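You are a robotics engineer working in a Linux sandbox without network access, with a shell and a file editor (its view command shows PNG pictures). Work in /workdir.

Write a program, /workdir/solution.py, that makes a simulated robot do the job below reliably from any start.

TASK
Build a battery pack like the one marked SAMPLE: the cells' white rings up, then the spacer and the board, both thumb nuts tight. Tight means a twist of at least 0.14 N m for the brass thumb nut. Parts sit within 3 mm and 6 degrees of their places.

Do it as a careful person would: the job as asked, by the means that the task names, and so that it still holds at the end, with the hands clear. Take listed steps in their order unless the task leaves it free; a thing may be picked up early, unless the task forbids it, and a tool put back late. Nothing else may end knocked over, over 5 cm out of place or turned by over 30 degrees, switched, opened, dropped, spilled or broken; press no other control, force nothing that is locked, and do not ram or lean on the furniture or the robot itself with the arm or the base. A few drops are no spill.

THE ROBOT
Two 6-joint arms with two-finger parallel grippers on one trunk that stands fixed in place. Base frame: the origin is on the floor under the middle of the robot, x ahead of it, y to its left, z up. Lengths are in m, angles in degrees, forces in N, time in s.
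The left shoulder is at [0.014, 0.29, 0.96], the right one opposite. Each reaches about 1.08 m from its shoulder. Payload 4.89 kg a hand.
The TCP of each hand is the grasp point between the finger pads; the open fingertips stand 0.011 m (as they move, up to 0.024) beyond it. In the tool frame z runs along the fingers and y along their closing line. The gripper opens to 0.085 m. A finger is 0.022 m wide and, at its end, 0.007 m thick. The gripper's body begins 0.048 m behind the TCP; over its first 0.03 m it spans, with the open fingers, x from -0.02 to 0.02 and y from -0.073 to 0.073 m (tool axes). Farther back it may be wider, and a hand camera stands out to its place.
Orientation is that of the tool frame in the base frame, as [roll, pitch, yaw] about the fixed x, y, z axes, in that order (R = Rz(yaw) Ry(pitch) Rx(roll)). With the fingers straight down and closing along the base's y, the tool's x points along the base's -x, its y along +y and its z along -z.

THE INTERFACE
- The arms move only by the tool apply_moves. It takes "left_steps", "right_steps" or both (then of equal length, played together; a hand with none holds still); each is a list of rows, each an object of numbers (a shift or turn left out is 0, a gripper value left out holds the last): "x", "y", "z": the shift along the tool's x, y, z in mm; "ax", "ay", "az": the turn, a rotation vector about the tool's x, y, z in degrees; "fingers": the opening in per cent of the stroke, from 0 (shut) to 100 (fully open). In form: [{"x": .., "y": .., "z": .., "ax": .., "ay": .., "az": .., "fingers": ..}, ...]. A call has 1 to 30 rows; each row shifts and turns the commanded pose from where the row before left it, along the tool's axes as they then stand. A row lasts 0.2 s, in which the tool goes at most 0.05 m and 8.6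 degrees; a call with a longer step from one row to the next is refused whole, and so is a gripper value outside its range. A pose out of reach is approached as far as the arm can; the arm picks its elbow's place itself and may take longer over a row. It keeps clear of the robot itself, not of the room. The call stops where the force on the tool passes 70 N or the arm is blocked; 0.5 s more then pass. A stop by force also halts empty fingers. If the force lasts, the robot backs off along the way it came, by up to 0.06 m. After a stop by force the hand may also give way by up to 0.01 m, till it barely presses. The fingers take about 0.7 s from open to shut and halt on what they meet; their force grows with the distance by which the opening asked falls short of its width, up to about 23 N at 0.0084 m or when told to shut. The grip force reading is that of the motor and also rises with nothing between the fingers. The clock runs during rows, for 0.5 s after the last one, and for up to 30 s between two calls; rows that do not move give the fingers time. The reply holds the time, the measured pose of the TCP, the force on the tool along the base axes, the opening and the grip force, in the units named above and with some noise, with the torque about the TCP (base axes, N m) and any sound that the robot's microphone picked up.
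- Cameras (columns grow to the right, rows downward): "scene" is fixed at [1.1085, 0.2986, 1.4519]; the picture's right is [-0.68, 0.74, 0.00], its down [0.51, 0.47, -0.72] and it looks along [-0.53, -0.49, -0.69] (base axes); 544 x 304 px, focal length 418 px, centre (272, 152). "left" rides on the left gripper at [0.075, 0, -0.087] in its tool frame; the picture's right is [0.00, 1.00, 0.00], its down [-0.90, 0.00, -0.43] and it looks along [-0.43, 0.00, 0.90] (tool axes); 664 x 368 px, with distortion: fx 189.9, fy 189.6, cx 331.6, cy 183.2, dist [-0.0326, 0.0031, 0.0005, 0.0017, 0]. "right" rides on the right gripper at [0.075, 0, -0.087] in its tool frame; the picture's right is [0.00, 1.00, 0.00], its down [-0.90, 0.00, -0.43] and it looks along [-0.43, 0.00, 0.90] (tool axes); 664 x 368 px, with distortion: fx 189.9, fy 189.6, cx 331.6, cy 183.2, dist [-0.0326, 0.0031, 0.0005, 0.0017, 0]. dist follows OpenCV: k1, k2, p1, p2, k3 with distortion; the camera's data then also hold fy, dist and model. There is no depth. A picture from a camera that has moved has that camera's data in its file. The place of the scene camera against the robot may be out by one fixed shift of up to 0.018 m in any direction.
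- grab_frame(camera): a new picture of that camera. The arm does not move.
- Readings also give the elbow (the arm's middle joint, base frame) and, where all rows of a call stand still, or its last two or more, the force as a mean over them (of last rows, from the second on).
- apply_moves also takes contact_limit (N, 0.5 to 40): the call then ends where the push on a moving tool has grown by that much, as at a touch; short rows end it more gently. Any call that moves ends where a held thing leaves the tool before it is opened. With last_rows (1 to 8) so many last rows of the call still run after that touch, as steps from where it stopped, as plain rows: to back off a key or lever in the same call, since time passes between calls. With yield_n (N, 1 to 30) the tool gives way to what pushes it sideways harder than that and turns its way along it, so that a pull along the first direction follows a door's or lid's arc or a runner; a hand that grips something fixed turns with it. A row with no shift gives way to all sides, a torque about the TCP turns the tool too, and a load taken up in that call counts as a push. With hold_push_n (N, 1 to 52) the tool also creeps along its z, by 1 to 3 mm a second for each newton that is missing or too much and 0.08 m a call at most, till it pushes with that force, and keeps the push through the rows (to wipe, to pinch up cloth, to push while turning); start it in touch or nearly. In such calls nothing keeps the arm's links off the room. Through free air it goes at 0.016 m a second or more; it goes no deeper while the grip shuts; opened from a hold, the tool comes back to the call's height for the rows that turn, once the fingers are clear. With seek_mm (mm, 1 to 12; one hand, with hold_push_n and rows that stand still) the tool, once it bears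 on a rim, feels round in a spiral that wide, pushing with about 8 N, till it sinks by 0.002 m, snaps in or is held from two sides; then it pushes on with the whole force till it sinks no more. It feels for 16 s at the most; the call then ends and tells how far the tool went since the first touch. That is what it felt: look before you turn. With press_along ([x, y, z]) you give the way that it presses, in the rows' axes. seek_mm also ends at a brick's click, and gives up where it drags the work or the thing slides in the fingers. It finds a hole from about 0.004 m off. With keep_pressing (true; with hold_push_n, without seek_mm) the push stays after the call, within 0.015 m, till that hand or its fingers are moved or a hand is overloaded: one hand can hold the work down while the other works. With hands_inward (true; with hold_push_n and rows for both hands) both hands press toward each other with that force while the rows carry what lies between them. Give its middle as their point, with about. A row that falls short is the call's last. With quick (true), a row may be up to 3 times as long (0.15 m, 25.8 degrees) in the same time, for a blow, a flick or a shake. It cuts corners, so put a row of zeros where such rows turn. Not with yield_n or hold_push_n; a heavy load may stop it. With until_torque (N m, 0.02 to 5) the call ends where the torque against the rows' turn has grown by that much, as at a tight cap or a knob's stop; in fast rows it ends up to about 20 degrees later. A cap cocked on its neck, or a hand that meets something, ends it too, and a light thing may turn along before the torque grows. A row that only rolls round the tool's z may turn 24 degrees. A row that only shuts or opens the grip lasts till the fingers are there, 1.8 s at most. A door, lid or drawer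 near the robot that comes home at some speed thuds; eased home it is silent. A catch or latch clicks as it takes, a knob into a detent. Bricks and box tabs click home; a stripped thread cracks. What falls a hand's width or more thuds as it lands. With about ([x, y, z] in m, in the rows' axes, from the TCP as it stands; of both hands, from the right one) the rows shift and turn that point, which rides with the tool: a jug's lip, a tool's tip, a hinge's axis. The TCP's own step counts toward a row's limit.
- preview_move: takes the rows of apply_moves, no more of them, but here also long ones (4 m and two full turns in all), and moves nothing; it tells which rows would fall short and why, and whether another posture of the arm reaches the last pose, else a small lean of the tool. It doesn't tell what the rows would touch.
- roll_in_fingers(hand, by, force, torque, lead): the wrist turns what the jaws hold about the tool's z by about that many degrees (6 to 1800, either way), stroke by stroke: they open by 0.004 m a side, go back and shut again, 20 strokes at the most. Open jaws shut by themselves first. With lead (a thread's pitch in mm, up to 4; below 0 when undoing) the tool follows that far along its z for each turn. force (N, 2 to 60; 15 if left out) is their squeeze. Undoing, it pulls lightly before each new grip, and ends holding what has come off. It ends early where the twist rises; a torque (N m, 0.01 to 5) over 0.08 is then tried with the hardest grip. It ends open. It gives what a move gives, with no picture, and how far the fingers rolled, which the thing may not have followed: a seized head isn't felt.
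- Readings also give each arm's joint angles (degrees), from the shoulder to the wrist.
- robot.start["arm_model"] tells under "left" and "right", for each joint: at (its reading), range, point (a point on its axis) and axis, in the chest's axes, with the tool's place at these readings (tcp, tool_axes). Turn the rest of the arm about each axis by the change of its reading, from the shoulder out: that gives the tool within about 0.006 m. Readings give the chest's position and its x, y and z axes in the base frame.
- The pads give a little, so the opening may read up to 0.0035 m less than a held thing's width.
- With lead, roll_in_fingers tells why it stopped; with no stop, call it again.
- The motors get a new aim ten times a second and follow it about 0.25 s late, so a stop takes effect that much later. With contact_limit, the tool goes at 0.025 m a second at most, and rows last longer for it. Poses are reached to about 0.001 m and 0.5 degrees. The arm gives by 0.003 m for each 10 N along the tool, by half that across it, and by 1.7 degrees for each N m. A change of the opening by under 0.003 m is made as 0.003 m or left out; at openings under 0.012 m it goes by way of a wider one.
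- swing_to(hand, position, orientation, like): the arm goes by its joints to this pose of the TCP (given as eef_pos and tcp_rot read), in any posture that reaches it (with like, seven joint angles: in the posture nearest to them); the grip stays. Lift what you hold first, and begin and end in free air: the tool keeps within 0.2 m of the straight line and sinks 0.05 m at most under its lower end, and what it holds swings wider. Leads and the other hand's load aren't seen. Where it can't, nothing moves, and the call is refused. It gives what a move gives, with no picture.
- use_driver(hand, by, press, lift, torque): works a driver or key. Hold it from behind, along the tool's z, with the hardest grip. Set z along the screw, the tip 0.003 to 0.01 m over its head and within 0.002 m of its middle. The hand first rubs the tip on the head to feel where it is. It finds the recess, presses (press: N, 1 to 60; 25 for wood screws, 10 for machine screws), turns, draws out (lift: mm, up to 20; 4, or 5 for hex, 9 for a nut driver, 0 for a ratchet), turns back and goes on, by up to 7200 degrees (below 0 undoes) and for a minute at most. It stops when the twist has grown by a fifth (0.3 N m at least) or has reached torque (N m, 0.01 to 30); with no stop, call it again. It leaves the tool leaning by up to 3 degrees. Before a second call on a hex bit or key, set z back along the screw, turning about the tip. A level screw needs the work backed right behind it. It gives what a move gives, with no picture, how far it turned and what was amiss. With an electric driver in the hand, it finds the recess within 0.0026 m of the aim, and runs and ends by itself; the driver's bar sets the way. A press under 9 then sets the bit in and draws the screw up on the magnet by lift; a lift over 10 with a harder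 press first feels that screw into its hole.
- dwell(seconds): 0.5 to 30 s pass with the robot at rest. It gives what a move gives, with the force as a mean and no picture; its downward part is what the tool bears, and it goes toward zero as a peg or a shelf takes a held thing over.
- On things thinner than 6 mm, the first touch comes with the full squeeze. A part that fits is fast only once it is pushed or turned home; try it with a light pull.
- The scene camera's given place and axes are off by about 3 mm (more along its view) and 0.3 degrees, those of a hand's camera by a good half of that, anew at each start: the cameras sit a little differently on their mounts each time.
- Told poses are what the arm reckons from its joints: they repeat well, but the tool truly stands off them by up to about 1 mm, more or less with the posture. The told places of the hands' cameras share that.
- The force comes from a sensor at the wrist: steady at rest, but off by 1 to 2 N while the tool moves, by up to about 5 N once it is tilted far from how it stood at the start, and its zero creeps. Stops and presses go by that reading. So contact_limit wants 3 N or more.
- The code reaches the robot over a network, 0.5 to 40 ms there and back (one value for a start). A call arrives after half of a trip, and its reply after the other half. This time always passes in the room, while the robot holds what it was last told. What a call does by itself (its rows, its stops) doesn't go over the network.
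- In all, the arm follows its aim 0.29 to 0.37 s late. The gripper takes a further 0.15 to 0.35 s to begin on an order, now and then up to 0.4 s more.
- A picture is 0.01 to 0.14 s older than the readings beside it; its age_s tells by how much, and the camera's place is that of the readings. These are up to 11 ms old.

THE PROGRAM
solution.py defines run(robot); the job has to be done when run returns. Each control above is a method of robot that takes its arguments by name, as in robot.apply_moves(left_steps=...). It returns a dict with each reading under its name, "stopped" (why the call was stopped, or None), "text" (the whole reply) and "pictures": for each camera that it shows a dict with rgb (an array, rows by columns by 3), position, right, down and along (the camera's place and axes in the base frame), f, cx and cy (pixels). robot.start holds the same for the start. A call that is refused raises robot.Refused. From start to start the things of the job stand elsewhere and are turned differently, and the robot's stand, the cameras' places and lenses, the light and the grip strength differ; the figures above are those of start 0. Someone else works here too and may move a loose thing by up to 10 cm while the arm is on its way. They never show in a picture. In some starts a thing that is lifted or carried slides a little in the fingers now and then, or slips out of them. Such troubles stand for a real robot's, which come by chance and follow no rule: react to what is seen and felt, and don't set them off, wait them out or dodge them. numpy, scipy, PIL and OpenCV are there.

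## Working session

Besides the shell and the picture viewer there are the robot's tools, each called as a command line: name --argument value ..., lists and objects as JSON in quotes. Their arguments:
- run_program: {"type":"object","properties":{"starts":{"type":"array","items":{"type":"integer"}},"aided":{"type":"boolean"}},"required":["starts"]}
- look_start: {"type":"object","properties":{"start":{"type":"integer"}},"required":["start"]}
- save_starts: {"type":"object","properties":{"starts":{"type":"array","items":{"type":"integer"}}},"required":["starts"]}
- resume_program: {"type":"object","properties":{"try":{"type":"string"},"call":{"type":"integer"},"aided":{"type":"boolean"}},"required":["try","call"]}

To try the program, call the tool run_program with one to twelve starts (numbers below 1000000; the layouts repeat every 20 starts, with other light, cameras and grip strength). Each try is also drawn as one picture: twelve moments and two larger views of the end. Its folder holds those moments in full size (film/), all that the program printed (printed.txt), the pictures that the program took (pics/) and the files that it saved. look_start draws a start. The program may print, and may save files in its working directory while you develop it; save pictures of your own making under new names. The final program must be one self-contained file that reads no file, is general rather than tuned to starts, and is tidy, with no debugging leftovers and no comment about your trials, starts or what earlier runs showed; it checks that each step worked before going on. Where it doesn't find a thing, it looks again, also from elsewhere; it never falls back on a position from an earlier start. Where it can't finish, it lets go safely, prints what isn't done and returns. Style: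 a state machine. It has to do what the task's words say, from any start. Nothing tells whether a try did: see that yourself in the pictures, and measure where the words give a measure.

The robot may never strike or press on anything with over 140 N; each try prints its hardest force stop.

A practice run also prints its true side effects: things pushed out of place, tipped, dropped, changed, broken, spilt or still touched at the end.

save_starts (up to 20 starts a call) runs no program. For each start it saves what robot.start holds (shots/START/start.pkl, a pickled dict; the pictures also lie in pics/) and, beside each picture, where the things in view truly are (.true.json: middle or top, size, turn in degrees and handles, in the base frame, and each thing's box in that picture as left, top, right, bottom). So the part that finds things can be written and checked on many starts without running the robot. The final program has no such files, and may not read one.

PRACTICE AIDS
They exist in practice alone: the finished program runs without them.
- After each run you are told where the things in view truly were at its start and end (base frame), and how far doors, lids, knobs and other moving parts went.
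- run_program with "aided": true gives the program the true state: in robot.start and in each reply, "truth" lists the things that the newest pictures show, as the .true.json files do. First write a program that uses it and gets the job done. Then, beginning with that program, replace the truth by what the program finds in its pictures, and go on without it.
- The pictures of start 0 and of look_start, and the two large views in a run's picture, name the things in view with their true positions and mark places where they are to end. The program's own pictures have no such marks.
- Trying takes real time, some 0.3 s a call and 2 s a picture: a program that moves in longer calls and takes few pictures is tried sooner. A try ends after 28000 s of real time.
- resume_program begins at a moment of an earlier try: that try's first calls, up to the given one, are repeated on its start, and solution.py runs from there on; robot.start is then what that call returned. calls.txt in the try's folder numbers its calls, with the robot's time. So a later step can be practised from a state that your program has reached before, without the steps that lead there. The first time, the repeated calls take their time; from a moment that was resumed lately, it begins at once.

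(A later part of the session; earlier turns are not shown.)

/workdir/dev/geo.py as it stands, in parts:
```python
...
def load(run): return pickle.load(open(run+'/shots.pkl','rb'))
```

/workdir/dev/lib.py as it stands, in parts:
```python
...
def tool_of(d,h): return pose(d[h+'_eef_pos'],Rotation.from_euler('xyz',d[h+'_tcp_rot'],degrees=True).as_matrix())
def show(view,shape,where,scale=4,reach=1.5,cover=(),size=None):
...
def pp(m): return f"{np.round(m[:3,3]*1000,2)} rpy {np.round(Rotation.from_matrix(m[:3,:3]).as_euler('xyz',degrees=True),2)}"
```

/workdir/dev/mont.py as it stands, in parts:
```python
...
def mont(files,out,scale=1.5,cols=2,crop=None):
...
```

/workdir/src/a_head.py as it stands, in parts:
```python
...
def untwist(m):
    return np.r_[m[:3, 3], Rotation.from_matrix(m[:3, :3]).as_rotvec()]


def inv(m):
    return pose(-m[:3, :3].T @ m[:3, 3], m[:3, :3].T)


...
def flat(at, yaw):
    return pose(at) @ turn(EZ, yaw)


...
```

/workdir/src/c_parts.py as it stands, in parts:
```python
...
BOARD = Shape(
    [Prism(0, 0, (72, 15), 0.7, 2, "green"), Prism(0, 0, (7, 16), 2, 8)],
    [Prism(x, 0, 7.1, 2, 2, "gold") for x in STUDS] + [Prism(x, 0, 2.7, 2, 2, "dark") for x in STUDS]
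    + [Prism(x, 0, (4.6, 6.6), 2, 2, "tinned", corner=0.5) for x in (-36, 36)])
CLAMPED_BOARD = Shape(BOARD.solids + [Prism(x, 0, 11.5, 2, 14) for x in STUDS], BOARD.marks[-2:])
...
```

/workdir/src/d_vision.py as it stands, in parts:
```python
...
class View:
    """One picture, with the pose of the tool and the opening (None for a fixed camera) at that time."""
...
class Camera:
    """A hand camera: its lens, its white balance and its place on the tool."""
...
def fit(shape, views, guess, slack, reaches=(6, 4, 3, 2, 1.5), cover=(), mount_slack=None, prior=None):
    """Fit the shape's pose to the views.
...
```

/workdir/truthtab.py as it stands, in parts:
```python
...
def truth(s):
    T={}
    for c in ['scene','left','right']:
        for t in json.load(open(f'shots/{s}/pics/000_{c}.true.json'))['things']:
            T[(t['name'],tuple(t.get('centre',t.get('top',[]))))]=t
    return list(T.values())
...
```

```bash
cd /workdir; cat src/e_arm.py; cat dev/lib.py dev/build.sh dev/t_collect.py dev/mont.py truthtab.py
```

```text
# ---------------------------------------------------------------- arms

DOWN = pose(axes=np.diag([-1.0, 1.0, -1.0]))
STROKE = 0.085
SAFE_ELBOW = 14
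ROW_TURN = 8.0


class Setback(Exception):
    """A step did not work out; the state machine decides how to go on."""


class Chain:
    """The joints of one arm, to tell beforehand where it reaches."""

    def __init__(self, model, chest, tool):
        self.used = [i for i, axis in enumerate(model["axis"]) if np.linalg.norm(axis) > 0.5]
        self.zero = np.radians(model["at"])[self.used]
        self.limits = np.radians(model["range"])[self.used]
        self.limits[2, 0] = np.radians(SAFE_ELBOW)
        self.points = carry(chest, model["point"])[self.used]
        self.axes = unit(np.array(model["axis"])[self.used] @ chest[:3, :3].T)
        self.tool = tool

    def forward(self, joints):
        """The tool's pose and its rates by each joint."""
        turns = Rotation.from_rotvec(self.axes * (joints - self.zero)[:, None]).as_matrix()
        links = [np.eye(4)]
        for rotation, point in zip(turns, self.points):
            links.append(links[-1] @ pose(point - rotation @ point, rotation))
        tool = links[-1] @ self.tool
        axes = np.array([link[:3, :3] @ axis for link, axis in zip(links, self.axes)])
        points = np.array([carry(link, point) for link, point in zip(links, self.points)])
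        return tool, np.vstack([np.cross(axes, tool[:3, 3] - points).T, axes.T])

    def follow(self, joints, path):
        """The joints at the end of the path, or None where the arm cannot follow it."""
        for goal in path:
            for _ in range(8):
                tool, rates = self.forward(joints)
                miss = np.r_[goal[:3, 3] - tool[:3, 3], untwist(goal @ inv(tool))[3:]]
                if np.abs(miss).max() < 1e-3:
                    break
                step = np.linalg.solve(rates.T @ rates + 1e-6 * np.eye(6), rates.T @ miss)
                joints = joints + step / max(1.0, np.abs(step).max() / 0.4)
            else:
                return None
            spare = np.degrees(np.minimum(joints - self.limits[:, 0], self.limits[:, 1] - joints))
            if spare.min() < 2 or abs(np.sin(joints[4])) < 0.3:
                return None
        return joints


class Rig:
    """The robot with its newest readings."""

    def __init__(self, robot):
        self.robot, self.readings = robot, robot.start
        self.left, self.right = Hand(self, "left"), Hand(self, "right")
        self.left.other, self.right.other = self.right, self.left
        self.hands = (self.left, self.right)

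    def call(self, control, **arguments):
        self.readings = getattr(self.robot, control)(**arguments)
        return self.readings


class Hand:
    """One arm with its gripper and camera."""

    def __init__(self, rig, side):
        self.rig, self.side, self.other = rig, side, None
        self.outward = 1 if side == "left" else -1
        start = rig.readings
        chest = pose(start["chest position"], np.array(start["chest axes"]).T)
        self.chain = Chain(start["arm_model"][side], chest, self.pose)
        self.camera = Camera(start["pictures"][side], self.pose)

    def reading(self, name):
        return np.array(self.rig.readings[f"{self.side}_{name}"], float)

    @property
    def pose(self):
        return pose(self.reading("eef_pos"), Rotation.from_euler("xyz", self.reading("tcp_rot"), degrees=True).as_matrix())

    @property
    def opening(self):
        return float(self.reading("grip_width"))

    @property
    def joints(self):
        return np.radians(self.reading("joint angles"))[self.chain.used]

    def stance(self, tool):
        """Position, lean (rotation vector, degrees) and yaw of a tool pose; the yaw is wound as the wrist winds."""
        axis = np.cross(-EZ, tool[:3, 2])
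        lean = unit(axis) * angle(-EZ, tool[:3, 2])
        yaw = yaw_of(inv(twist(np.r_[0, 0, 0, np.radians(lean)])) @ tool @ DOWN)
        reach = tool[:3, 3] - 0.24 * tool[:3, 2] - self.chain.points[0]
        bearing = np.degrees(np.arctan2(reach[1], reach[0])) + 9 * self.outward
        return np.r_[tool[:3, 3], lean, bearing + wrap(yaw - bearing)]

    def line(self, start, goal, step=0.04, swing=ROW_TURN):
        """Poses from start to goal, the TCP going straight."""
        a, b = self.stance(start), self.stance(goal)
        count = int(np.ceil(max(1, np.linalg.norm(b[:3] - a[:3]) / step,
                                np.hypot(np.linalg.norm(b[3:6] - a[3:6]) * 1.2, b[6] - a[6]) / swing)))
        return [twist(np.r_[s[:3], np.radians(s[3:6])]) @ turn(EZ, s[6]) @ DOWN for s in np.linspace(a, b, count + 1)[1:]]

    def reaches(self, *goals):
        """Whether the arm can go through these poses, one after the other, from where it is."""
        joints, at = self.joints, self.pose
        for goal in goals:
            joints, at = self.chain.follow(joints, self.line(at, goal, 0.15, 30)), goal
            if joints is None:
                return False
        return True

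    def play(self, rows, **options):
        """Run rows; gives the reason why they were stopped, or None."""
        for first in range(0, len(rows), 30):
            stopped = self.rig.call("apply_moves", **{self.side + "_steps": rows[first:first + 30]}, **options)["stopped"]
            if stopped:
                return stopped
        return None

    def rows(self, path):
        steps = [untwist(inv(a) @ b) for a, b in zip([self.pose] + path, path)]
        return [dict(zip(("x", "y", "z", "ax", "ay", "az"), np.r_[s[:3] / MM, np.degrees(s[3:])].tolist())) for s in steps]

    def move(self, *goals, opening=None, step=0.04, **options):
        """Go straight through the goals, setting the opening on the way."""
        path = []
        for goal in goals:
            path += self.line(path[-1] if path else self.pose, goal, step)
        rows = self.rows(path)
        if opening is not None:
            rows[0]["fingers"] = 100 * min(opening / STROKE, 1.0)
        return self.play(rows, **options)

    def grip(self, opening):
        self.play([{"fingers": 100 * min(opening / STROKE, 1.0)}])

    def rest(self):
        self.play([{}, {}])

    def look(self):
        self.rest()
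        picture = self.rig.robot.grab_frame(camera=self.side)["pictures"][self.side]
        return View(self.camera, picture, self.opening)


def eye_on(hand, target, distance, yaw=0.0, lean=0.0):
    """The tool pose at which the hand's camera faces target from that far; lean 25 looks straight down."""
    tool = turn(EZ, yaw) @ DOWN @ turn(EY, lean)
    eye = tool @ hand.camera.mount
    return pose(np.asarray(target) - distance * eye[:3, 2] - eye[:3, 3], tool[:3, :3])


import glob,pickle,sys
exec(''.join(open(f).read() for f in sorted(glob.glob('/workdir/src/[a-d]_*.py'))))
def tool_of(d,h): return pose(d[h+'_eef_pos'],Rotation.from_euler('xyz',d[h+'_tcp_rot'],degrees=True).as_matrix())
def show(view,shape,where,scale=4,reach=1.5,cover=(),size=None):
    pts,uv,n,t,f=find_edges(view,shape,where,reach,cover)
    p=view.project(carry(where,pts))
    im=cv2.resize(np.clip(view.raw/255,0,1)[...,::-1]**0.7*255,None,fx=scale,fy=scale,interpolation=cv2.INTER_CUBIC).clip(0,255).astype(np.uint8)
    for a,b,ok in zip(p,uv,f):
        good=ok and np.linalg.norm(a-b)<0.9
        cv2.circle(im,tuple(((a+.5)*scale).astype(int).tolist()),1,(0,255,0) if good else (0,0,255),-1)
    if size:
        c=(p.min(0)+p.max(0))/2 if len(p) else view.project(where[:3,3])
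        x0=int(np.clip(c[0]*scale-size[0]/2,0,im.shape[1]-size[0]));y0=int(np.clip(c[1]*scale-size[1]/2,0,im.shape[0]-size[1]))
        im=im[y0:y0+size[1],x0:x0+size[0]]
    return im
def pp(m): return f"{np.round(m[:3,3]*1000,2)} rpy {np.round(Rotation.from_matrix(m[:3,:3]).as_euler('xyz',degrees=True),2)}"
#!/bin/bash
# usage: build.sh pattern extra...
cd /workdir; cat src/$1_*.py > solution.py; shift; for f in "$@"; do cat $f >> solution.py; done; python3 -m py_compile solution.py && echo built $(wc -l < solution.py)
def run(robot):
    import pickle
    rig=Rig(robot); L,R=rig.left,rig.right; out=[]
    T={}
    for t in robot.start['truth']: T.setdefault(t['name'],[]).append(t)
    wb=T['pack work board'][0]; W=flat([*wb['centre'][:2],.748],wb['yaw']+90)
    def snap(h,tag,goal,**kw):
        if not h.reaches(goal): print('no reach',h.side,tag); return
        s=h.move(goal,**kw); h.rest(); p=robot.grab_frame(camera=h.side)['pictures'][h.side]
        out.append(dict(tag=tag,side=h.side,pic=p,opening=h.opening)); 
        if s or apart(h.pose,goal)[0]>.003: print(tag,s,apart(h.pose,goal))
    def up(h): 
        p=h.pose; h.move(flat([*p[:2,3],max(p[2,3],.89)],h.stance(p)[6])@DOWN)
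    home={h:W@shift(-.01,h.outward*.16,.25)@DOWN@turn(EY,8) for h in rig.hands}
    park={h:flat([.5,W[1,3]+h.outward*.36,1.02],0)@DOWN for h in rig.hands}
    R.move(park[R]); snap(L,'over',home[L]); L.move(park[L]); snap(R,'over',home[R])
    c=np.array(T['protection board'][0]['centre'])
    for yaw,d,lean in [(0,.23,0),(0,.14,15),(90,.17,0),(-90,.17,0)]: snap(R,'calR',eye_on(R,c,d,yaw,lean))
    up(R)
    def hovers(h,name,t,height):
        c=np.array(t['centre']); c[2]=.748
        for k in (0,180):
            yaw=wrap(t['yaw']+k+h.outward*30,360)-h.outward*30
            if abs(yaw+h.outward*30)<=90: break
        g=flat(c+[0,0,height],yaw)@DOWN
        if not h.reaches(g): print('no reach',name); return
        h.move(flat([*c[:2],.9],yaw)@DOWN)
        snap(h,name+'_side',shift(z=.02)@g@shift(y=.05*(1 if g[0,1]<0 else -1))); snap(h,name,g); up(h)
    hovers(R,'spacer',T['cell spacer'][0],.09)
    b=T['pack base'][0]
    nuts=T['brass thumb nut']
    def nut(h,t):
        c=np.array(t['centre']); h.move(flat([*c[:2],.9],0)@DOWN)
        snap(h,'nut',flat(c+[0,0,.1],0)@DOWN); snap(h,'nut',flat(c+[0,0,.08],-90*h.outward)@DOWN); up(h)
    if b['centre'][1]<0: hovers(R,'base',b,.13)
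    for t in nuts:
        if t['centre'][1]<0: nut(R,t)
    R.move(park[R])
    if b['centre'][1]>=0: hovers(L,'base',b,.13)
    for t in nuts:
        if t['centre'][1]>=0: nut(L,t)
    c=np.array(T['sample battery pack'][0]['centre'])+[0,0,.03]
    L.move(eye_on(L,c,.23,0,0))
    for yaw,d,lean in [(0,.23,0),(0,.15,0),(-90,.17,0),(90,.17,0)]: snap(L,'calL',eye_on(L,c,d,yaw,lean))
    c=np.array(T['pack cell'][1]['centre'])
    snap(L,'cell',flat(c+[0,0,.1],wb['yaw']+90)@DOWN)
    pickle.dump(out,open('views.pkl','wb'))
import sys,cv2,numpy as np
def mont(files,out,scale=1.5,cols=2,crop=None):
    ims=[]
    for f in files:
        im=cv2.imread(f) if isinstance(f,str) else f
        if crop: im=im[crop[1]:crop[3],crop[0]:crop[2]]
        im=cv2.resize(im,None,fx=scale,fy=scale,interpolation=cv2.INTER_CUBIC)
        if isinstance(f,str): cv2.putText(im,f.split('/')[-1],(5,15),0,0.5,(0,0,255),1)
        ims.append(im)
    h=max(i.shape[0] for i in ims);w=max(i.shape[1] for i in ims)
    rows=(len(ims)+cols-1)//cols
    W=np.zeros((h*rows,w*cols,3),np.uint8)
    for k,im in enumerate(ims): W[(k//cols)*h:(k//cols)*h+im.shape[0],(k%cols)*w:(k%cols)*w+im.shape[1]]=im
    cv2.imwrite(out,W)
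if __name__=='__main__':
    out=sys.argv[1];scale=float(sys.argv[2]);cols=int(sys.argv[3]);crop=eval(sys.argv[4])
    mont(sys.argv[5:],out,scale,cols,crop)
import json,pickle,numpy as np
def truth(s):
    T={}
    for c in ['scene','left','right']:
        for t in json.load(open(f'shots/{s}/pics/000_{c}.true.json'))['things']:
            T[(t['name'],tuple(t.get('centre',t.get('top',[]))))]=t
    return list(T.values())
if __name__=='__main__':
  for s in range(20):
    d=pickle.load(open(f'shots/{s}/start.pkl','rb'))
    T=truth(s)
    wb=[t for t in T if 'work board' in t['name']][0]
    print('---',s,'WB',wb['centre'],wb['yaw'], 'L',np.round(d['left_eef_pos'],2),'R',np.round(d['right_eef_pos'],2))
    print('; '.join(f"{t['name'].split()[-1]} {t.get('centre')} y{t.get('yaw')} t{t.get('tilt')}" for t in T if t['name'].split()[-1] in('base','spacer','nut')))
```

```bash
cd /workdir; cat > dev/v1.py <<'E'
exec(open('/workdir/dev/lib.py').read())
sys.path.insert(0,'/workdir/dev'); from mont import mont
s=sys.argv[1]
V=pickle.load(open(f'/workdir/runs/008_start{s}/views.pkl','rb'))
ims=[]
for v in V:
    if v['tag'] in sys.argv[2:]:
        im=v['pic']['rgb'][...,::-1].copy(); cv2.putText(im,v['tag']+' '+v['side'],(5,15),0,.5,(0,0,255),1); ims.append(im)
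mont(ims,'/workdir/v/a.png',1.3,2)
E
python3 dev/v1.py 0 over spacer base cell nut; python3 truthtab.py
```

```text
--- 0 WB [0.735, -0.125, 0.749] -92.0 L [0.55 0.11 1.03] R [ 0.5  -0.33  1.  ]
base [0.861, -0.157, 0.788] y-21.0 t5; spacer [0.652, -0.358, 0.769] y73.0 t9; nut [0.701, -0.063, 0.754] y43.0 t0; nut [0.654, -0.168, 0.754] y-63.0 t0
--- 1 WB [0.66, -0.011, 0.749] -89.0 L [0.56 0.27 1.01] R [ 0.51 -0.23  1.04]
base [0.802, -0.023, 0.787] y-126.0 t4; spacer [0.721, -0.254, 0.759] y-95.0 t0; nut [0.623, 0.032, 0.754] y138.0 t0; nut [0.512, 0.178, 0.746] y116.0 t0
--- 2 WB [0.716, -0.076, 0.749] -87.0 L [0.66 0.16 1.03] R [ 0.66 -0.41  1.1 ]
base [0.783, -0.09, 0.79] y79.0 t0; spacer [0.66, -0.268, 0.769] y-87.0 t0; nut [0.606, -0.008, 0.754] y124.0 t0; nut [0.616, -0.334, 0.754] y129.0 t0
--- 3 WB [0.753, -0.018, 0.749] -90.0 L [0.71 0.37 1.03] R [ 0.54 -0.15  1.08]
base [0.879, -0.016, 0.788] y123.0 t6; spacer [0.681, -0.238, 0.768] y75.0 t13; nut [0.68, 0.317, 0.746] y34.0 t0; nut [0.617, 0.118, 0.746] y109.0 t0
--- 4 WB [0.653, 0.032, 0.749] -90.0 L [0.65 0.27 1.08] R [ 0.68 -0.27  1.01]
base [0.782, -0.002, 0.788] y102.0 t12; spacer [0.617, -0.009, 0.759] y33.0 t0; nut [0.732, 0.122, 0.754] y153.0 t0; nut [0.511, 0.008, 0.746] y128.0 t0
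--- 5 WB [0.603, -0.018, 0.749] -90.0 L [0.7  0.32 1.03] R [ 0.53 -0.19  1.02]
base [0.592, -0.009, 0.79] y12.0 t0; spacer [0.689, -0.237, 0.759] y128.0 t0; nut [0.567, 0.325, 0.746] y113.0 t0; nut [0.458, -0.094, 0.746] y-46.0 t0
--- 6 WB [0.581, -0.081, 0.749] -91.0 L [0.6  0.13 1.09] R [ 0.55 -0.37  1.06]
base [0.726, -0.077, 0.787] y167.0 t4; spacer [0.692, -0.251, 0.759] y54.0 t0; nut [0.526, 0.285, 0.746] y58.0 t0; nut [0.495, -0.136, 0.754] y-12.0 t0
--- 7 WB [0.653, -0.118, 0.749] -90.0 L [0.55 0.12 1.05] R [ 0.59 -0.33  1.03]
base [0.765, -0.137, 0.788] y1.0 t2; spacer [0.724, -0.294, 0.759] y-77.0 t0; nut [0.691, 0.223, 0.746] y-160.0 t0; nut [0.504, 0.011, 0.746] y-17.0 t0
--- 8 WB [0.621, 0.032, 0.749] -85.0 L [0.69 0.41 1.04] R [ 0.53 -0.19  1.06]
base [0.617, 0.022, 0.79] y-70.0 t0; spacer [0.708, -0.216, 0.759] y97.0 t0; nut [0.521, 0.07, 0.754] y-111.0 t0; nut [0.522, 0.016, 0.754] y-95.0 t0
--- 9 WB [0.703, -0.071, 0.749] -92.0 L [0.54 0.16 1.08] R [ 0.65 -0.32  1.09]
base [0.716, -0.064, 0.79] y-110.0 t0; spacer [0.632, -0.259, 0.769] y-92.0 t0; nut [0.576, 0.06, 0.75] y-94.0 t90; nut [0.588, -0.321, 0.754] y121.0 t0
--- 10 WB [0.653, 0.082, 0.749] -90.0 L [0.59 0.29 1.01] R [ 0.65 -0.22  1.08]
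base [0.732, 0.068, 0.789] y-5.0 t1; spacer [0.756, -0.109, 0.759] y-23.0 t0; nut [0.567, 0.149, 0.754] y-72.0 t0; nut [0.524, -0.058, 0.748] y92.0 t22
--- 11 WB [0.673, 0.033, 0.749] -82.0 L [0.63 0.29 1.06] R [ 0.54 -0.16  1.  ]
base [0.557, 0.013, 0.79] y-69.0 t0; spacer [0.789, -0.053, 0.759] y-164.0 t0; nut [0.622, 0.096, 0.754] y159.0 t0; nut [0.649, 0.031, 0.754] y118.0 t0
--- 12 WB [0.603, -0.018, 0.749] -90.0 L [0.52 0.21 1.08] R [ 0.53 -0.28  1.  ]
base [0.499, -0.052, 0.79] y84.0 t0; spacer [0.544, -0.278, 0.766] y101.0 t9; nut [0.738, 0.003, 0.746] y-64.0 t0; nut [0.455, -0.28, 0.746] y-2.0 t0
--- 13 WB [0.583, 0.068, 0.749] -88.0 L [0.62 0.33 1.08] R [ 0.54 -0.16  1.02]
base [0.706, 0.059, 0.788] y137.0 t5; spacer [0.53, -0.069, 0.764] y106.0 t23; nut [0.564, 0.141, 0.754] y-110.0 t0; nut [0.593, 0.075, 0.754] y-11.0 t0
--- 14 WB [0.703, -0.018, 0.749] -90.0 L [0.6  0.24 1.01] R [ 0.56 -0.26  1.  ]
base [0.748, -0.018, 0.79] y-90.0 t0; spacer [0.628, -0.272, 0.767] y-97.0 t8; nut [0.651, 0.044, 0.754] y-109.0 t0; nut [0.554, -0.034, 0.746] y135.0 t0
--- 15 WB [0.711, -0.089, 0.749] -91.0 L [0.55 0.1  1.06] R [ 0.67 -0.39  1.08]
base [0.671, -0.084, 0.79] y73.0 t0; spacer [0.644, -0.278, 0.769] y-91.0 t0; nut [0.657, 0.25, 0.746] y40.0 t0; nut [0.558, -0.303, 0.746] y31.0 t0
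--- 16 WB [0.603, -0.018, 0.749] -90.0 L [0.58 0.16 1.04] R [ 0.49 -0.27  1.05]
base [0.682, -0.033, 0.789] y-12.0 t1; spacer [0.712, -0.172, 0.759] y159.0 t0; nut [0.498, -0.006, 0.754] y178.0 t0; nut [0.466, -0.165, 0.746] y8.0 t0
--- 17 WB [0.751, -0.129, 0.749] -90.0 L [0.62 0.09 1.05] R [ 0.52 -0.31  1.02]
base [0.834, -0.134, 0.789] y-13.0 t1; spacer [0.856, -0.248, 0.759] y14.0 t0; nut [0.642, 0.031, 0.754] y124.0 t0; nut [0.651, -0.221, 0.754] y171.0 t0
--- 18 WB [0.553, -0.018, 0.749] -90.0 L [0.53 0.17 1.08] R [ 0.62 -0.36  1.08]
base [0.426, -0.033, 0.787] y-94.0 t12; spacer [0.488, -0.208, 0.769] y-90.0 t0; nut [0.435, 0.161, 0.754] y-89.0 t0; nut [0.417, -0.211, 0.746] y6.0 t0
--- 19 WB [0.662, 0.067, 0.749] -85.0 L [0.54 0.36 1.08] R [ 0.54 -0.15  1.1 ]
base [0.788, 0.055, 0.788] y9.0 t5; spacer [0.748, -0.125, 0.759] y-81.0 t0; nut [0.547, 0.332, 0.754] y-5.0 t0; nut [0.543, 0.054, 0.754] y108.0 t0
```

View /workdir/v/a.png

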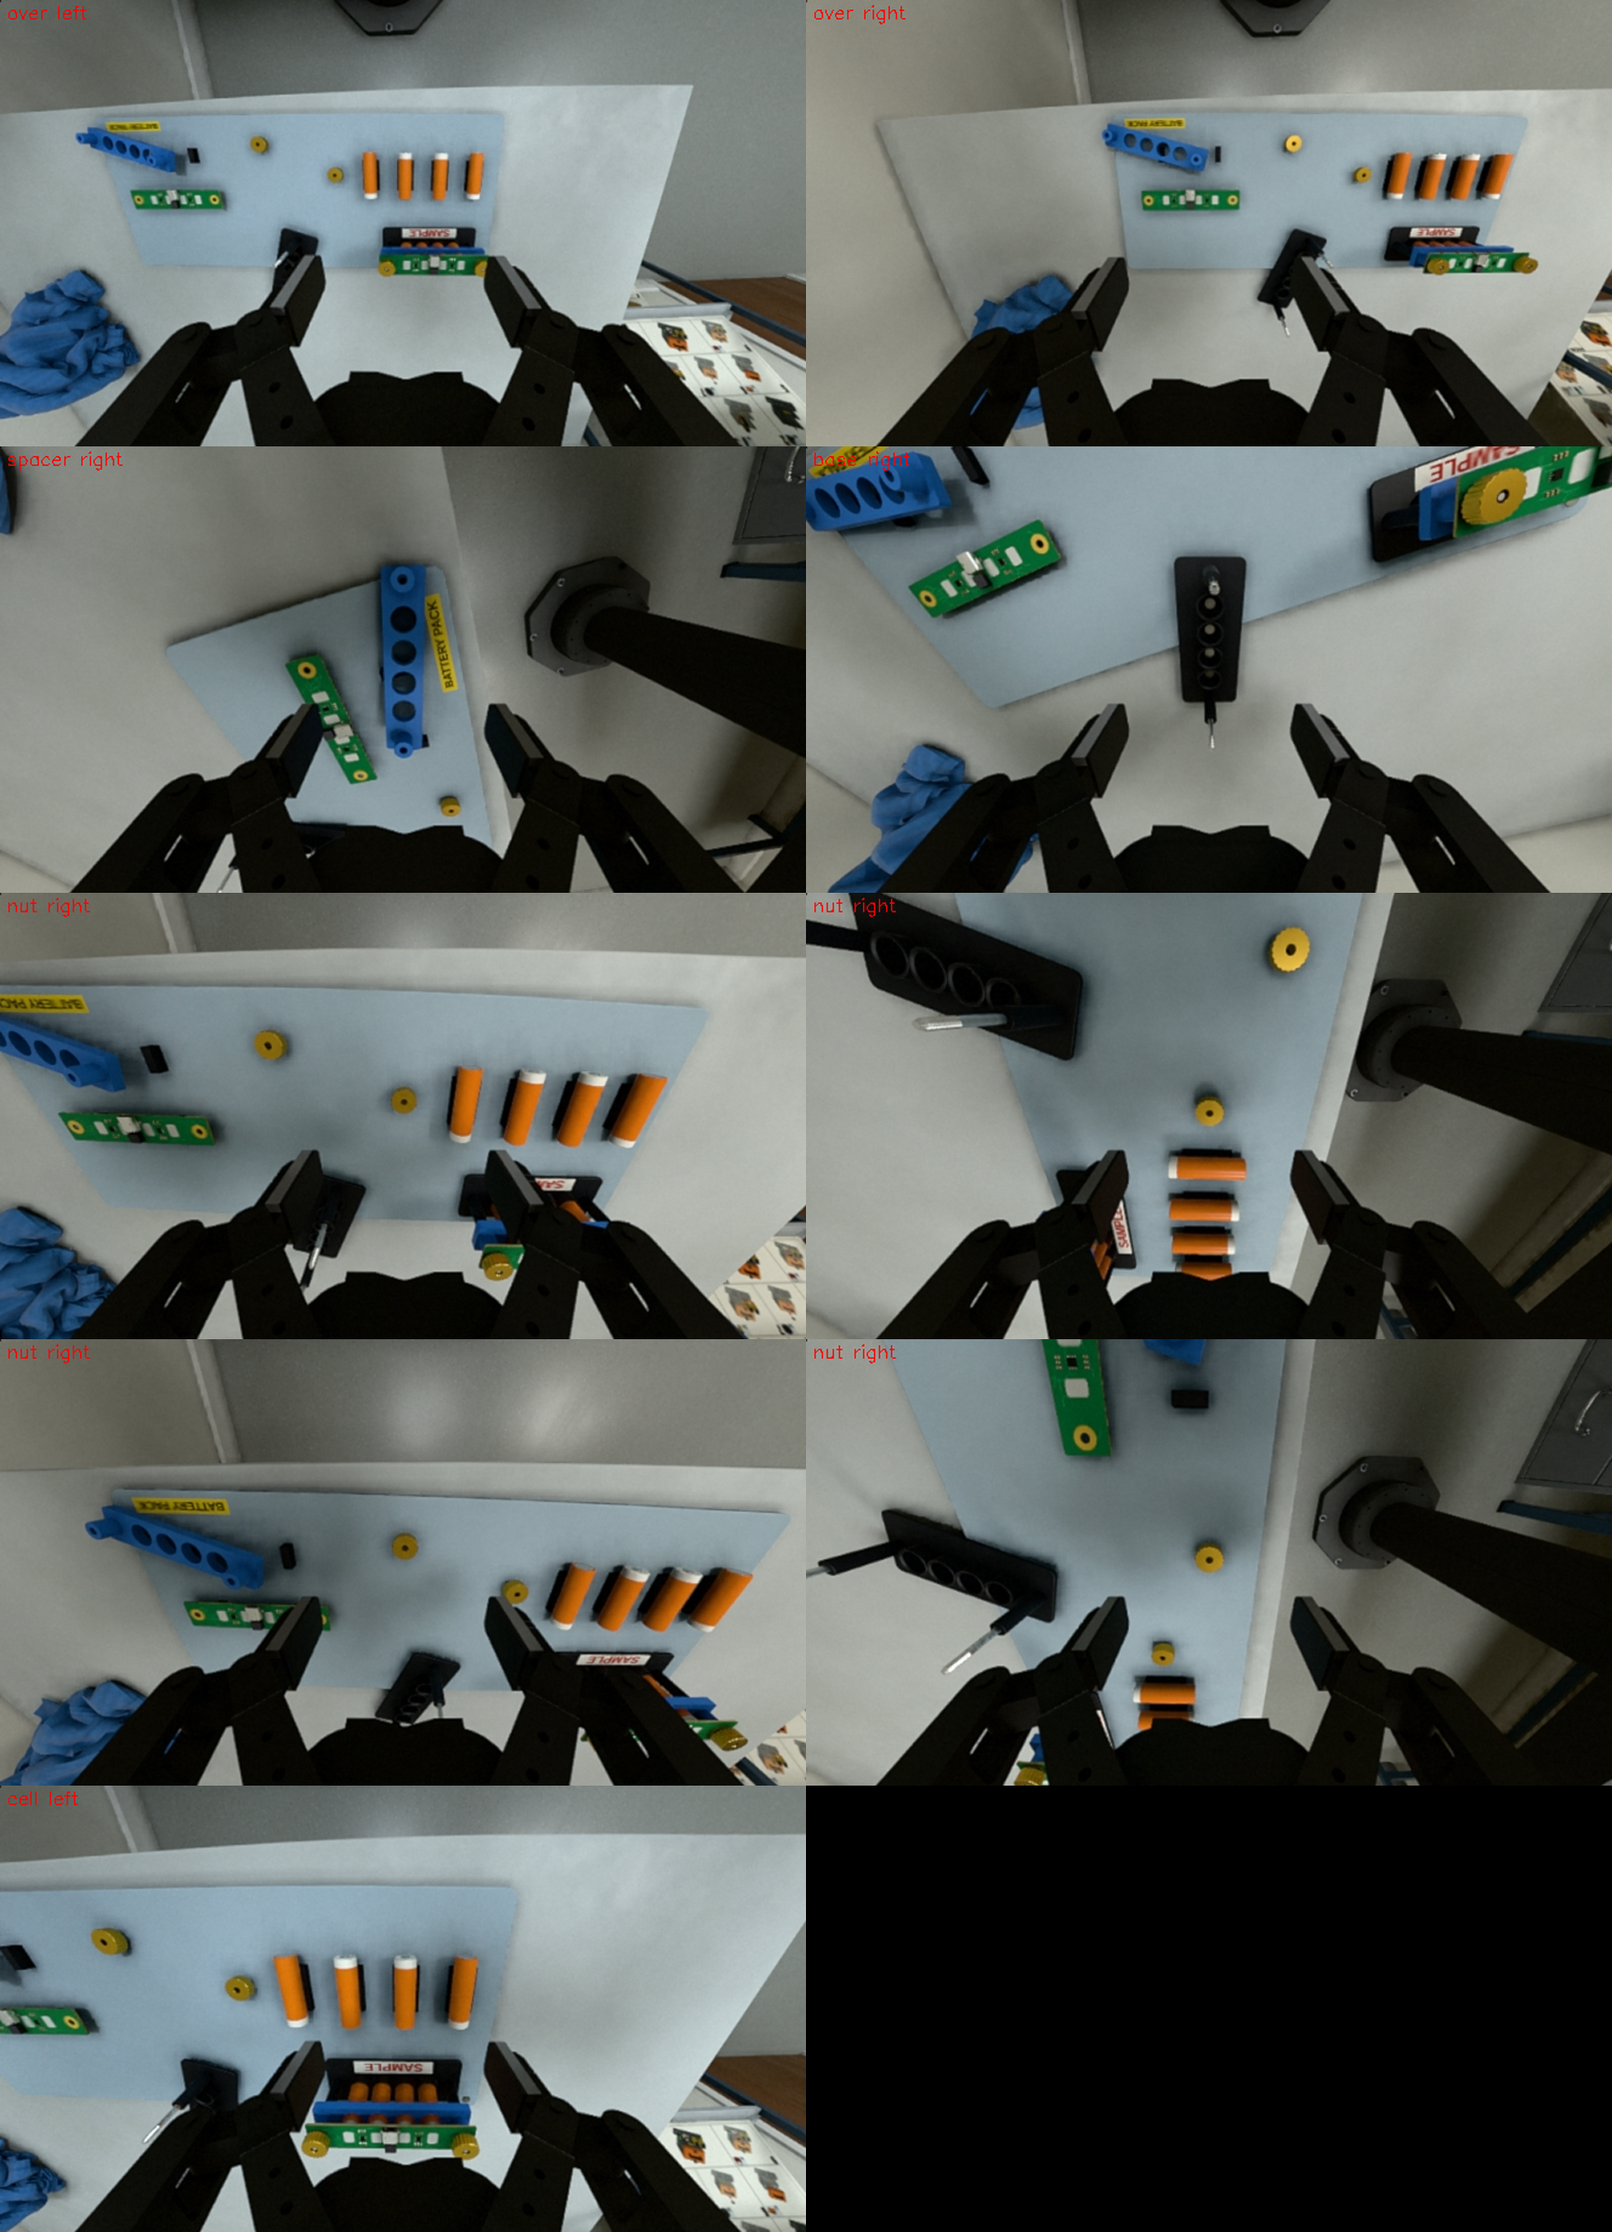

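View /workdir/start0/pics/000_scene.png

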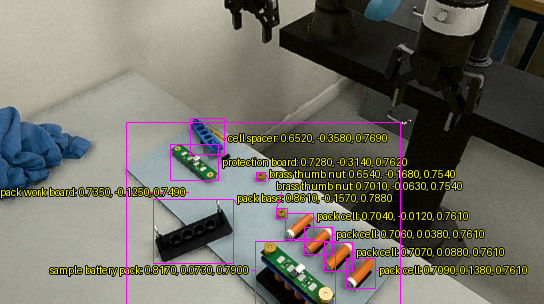

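```bash
cd /workdir; cat >> dev/lib.py <<'E'
sys.path.insert(0,'/workdir/dev'); sys.path.insert(0,'/workdir')
from mont import mont
def load(s,run='008'):
    d=pickle.load(open(f'/workdir/shots/{s}/start.pkl','rb'))
    cams={h:Camera(d['pictures'][h],tool_of(d,h)) for h in('left','right')}
    V={}
    for v in pickle.load(open(f'/workdir/runs/{run}_start{s}/views.pkl','rb')):
        V.setdefault((v['tag'],v['side']),[]).append(View(cams[v['side']],v['pic'],v['opening']))
    import os; os.chdir('/workdir')
    from truthtab import truth
    T={}
    for t in truth(s): T.setdefault(t['name'],[]).append(t)
    return d,cams,V,T
E
cat > dev/o3.py <<'E'
exec(open('/workdir/dev/lib.py').read())
import time
ims=[]
for s in (0,1,2,3,4,5,9,10,13,17):
    d,cams,V,T=load(s)
    t=T['protection board'][0]; g=flat([*t['centre'][:2],.758],t['yaw'])
    t0=time.time()
    f=fit(BOARD,V['calR','right'][:1],g,(5,5,3,1,1,4),reaches=(8,6,4))
    f=fit(BOARD,V['calR','right'],f.pose,(8,8,8,2,2,4),reaches=(10,8,6,4,3,2,1.5,1.5),mount_slack=(5,.3))
    c=cams['right']; v=untwist(inv(c.told_mount)@c.mount)
    print(s,'board',pp(f.pose),t['centre'],t['yaw'],round(f.share,2),'mount',np.round(v[:3]*1e3,1),np.round(np.degrees(v[3:]),2),round(time.time()-t0,1))
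    t=T['sample battery pack'][0]; g=flat([*t['centre'][:2],.748+.071],t['yaw'])
    f=fit(CLAMPED_BOARD,V['calL','left'][:1],g,(5,5,3,1,1,4),reaches=(8,6,4))
    f=fit(CLAMPED_BOARD,V['calL','left'],f.pose,(8,8,8,2,2,4),reaches=(10,8,6,4,3,2,1.5,1.5),mount_slack=(5,.3))
    c=cams['left']; v=untwist(inv(c.told_mount)@c.mount)
    print(s,'sampl',pp(f.pose),t['centre'],t['yaw'],round(f.share,2),'mount',np.round(v[:3]*1e3,1),np.round(np.degrees(v[3:]),2))
    if s in(0,5,17): ims+=[show(v,CLAMPED_BOARD,f.pose,2,size=(450,450)) for v in V['calL','left']]
mont(ims,'v/a.png',1,4)
E
python3 dev/o3.py
```

```text
0 board [ 728.84 -313.75  757.05] rpy [ -0.33   0.2  -91.7 ] [0.728, -0.314, 0.762] -92.0 1.0 mount [-0.6  0.7  2.9] [0.09 0.09 0.03] 0.3
0 sampl [817.89  71.2  817.6 ] rpy [ -3.29   0.17 -92.09] [0.817, 0.073, 0.79] -92.0 0.98 mount [-0.9  0.4  0.4] [-0.08 -0.03 -0.01]
1 board [ 663.36 -200.96  757.73] rpy [ -1.25  -0.12 -89.04] [0.664, -0.201, 0.762] -89.0 1.0 mount [ 0.5  2.5 -2.3] [0.04 0.15 0.03] 0.3
1 sampl [728.68 190.43 816.96] rpy [ -4.17  -0.19 -88.71] [0.73, 0.19, 0.79] -89.0 0.96 mount [ 0.9 -0.8 -0.7] [-0.01  0.2   0.  ]
2 board [ 724.43 -264.67  757.31] rpy [ -1.25  -0.14 -87.24] [0.725, -0.265, 0.762] -87.0 1.0 mount [ 1.5  0.6 -3.9] [-0.13  0.22  0.1 ] 0.3
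2 sampl [780.28 129.91 818.48] rpy [-4.39e+00 -5.00e-02 -8.73e+01] [0.781, 0.128, 0.79] -87.0 0.94 mount [0.1 0.3 0.5] [-0.18  0.17  0.02]
3 board [ 752.24 -207.35  758.04] rpy [-1.080e+00  2.000e-02 -8.976e+01] [0.753, -0.208, 0.762] -90.0 1.0 mount [0.2 1.  1.2] [-0.12  0.36  0.07] 0.3
3 sampl [825.51 184.05 816.97] rpy [ -3.07  -0.14 -90.11] [0.828, 0.182, 0.79] -90.0 0.97 mount [-0.4  2.1  1.1] [-0.26  0.19  0.  ]
4 board [ 652.49 -158.36  758.58] rpy [-5.900e-01 -5.000e-02 -8.987e+01] [0.653, -0.158, 0.762] -90.0 1.0 mount [-0.8  0.5 -0.5] [ 0.02 -0.01  0.04] 0.2
4 sampl [725.89 230.59 816.24] rpy [ -4.34  -0.19 -89.82] [0.728, 0.232, 0.79] -90.0 0.98 mount [-0.   0.3  0.4] [-0.31  0.01 -0.01]
5 board [ 602.86 -207.49  756.54] rpy [ -0.69   0.1  -90.24] [0.603, -0.208, 0.762] -90.0 1.0 mount [-0.9 -0.8 -3.5] [-0.05  0.18  0.02] 0.2
5 sampl [678.22 184.03 816.93] rpy [ -4.42  -0.1  -89.84] [0.678, 0.182, 0.79] -90.0 0.97 mount [ 1.2 -0.2 -0. ] [0.14 0.09 0.03]
9 board [ 697.21 -261.65  758.48] rpy [-8.900e-01 -2.000e-02 -9.167e+01] [0.697, -0.261, 0.762] -92.0 1.0 mount [0.6 1.4 3.5] [0.02 0.1  0.04] 0.3
9 sampl [781.94 126.71 817.88] rpy [-3.900e+00 -8.000e-02 -9.174e+01] [0.784, 0.126, 0.79] -92.0 0.96 mount [-1.3 -0.3  0.6] [-0.26  0.1   0.02]
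10 board [ 652.93 -107.86  757.85] rpy [-4.400e-01 -2.000e-02 -8.978e+01] [0.653, -0.108, 0.762] -90.0 1.0 mount [ 1.2  1.4 -1.4] [0.08 0.19 0.02] 0.3
10 sampl [725.85 282.23 814.71] rpy [-3.490e+00  1.000e-02 -8.984e+01] [0.728, 0.282, 0.79] -90.0 0.98 mount [-0.1 -1.6 -2. ] [-0.11  0.13 -0.  ]
13 board [ 588.63 -121.27  757.36] rpy [-1.250e+00  2.000e-02 -8.849e+01] [0.588, -0.122, 0.762] -88.0 1.0 mount [1.6 0.2 3.2] [-0.04 -0.01  0.02] 0.3
13 sampl [652.54 272.58 817.37] rpy [-3.330e+00 -5.000e-02 -8.839e+01] [0.652, 0.27, 0.79] -88.0 0.98 mount [1.1 0.4 0.4] [-0.02  0.14  0.01]
17 board [ 750.52 -318.58  758.76] rpy [ -1.25   0.19 -89.58] [0.752, -0.319, 0.762] -90.0 1.0 mount [-0.6 -0.6 -0.5] [-0.15  0.28  0.01] 0.3
17 sampl [821.68  71.25 819.24] rpy [-4.050e+00  1.000e-02 -8.963e+01] [0.824, 0.072, 0.79] -90.0 0.97 mount [-0.4  0.3  0.6] [-0.23  0.16  0.01]
```

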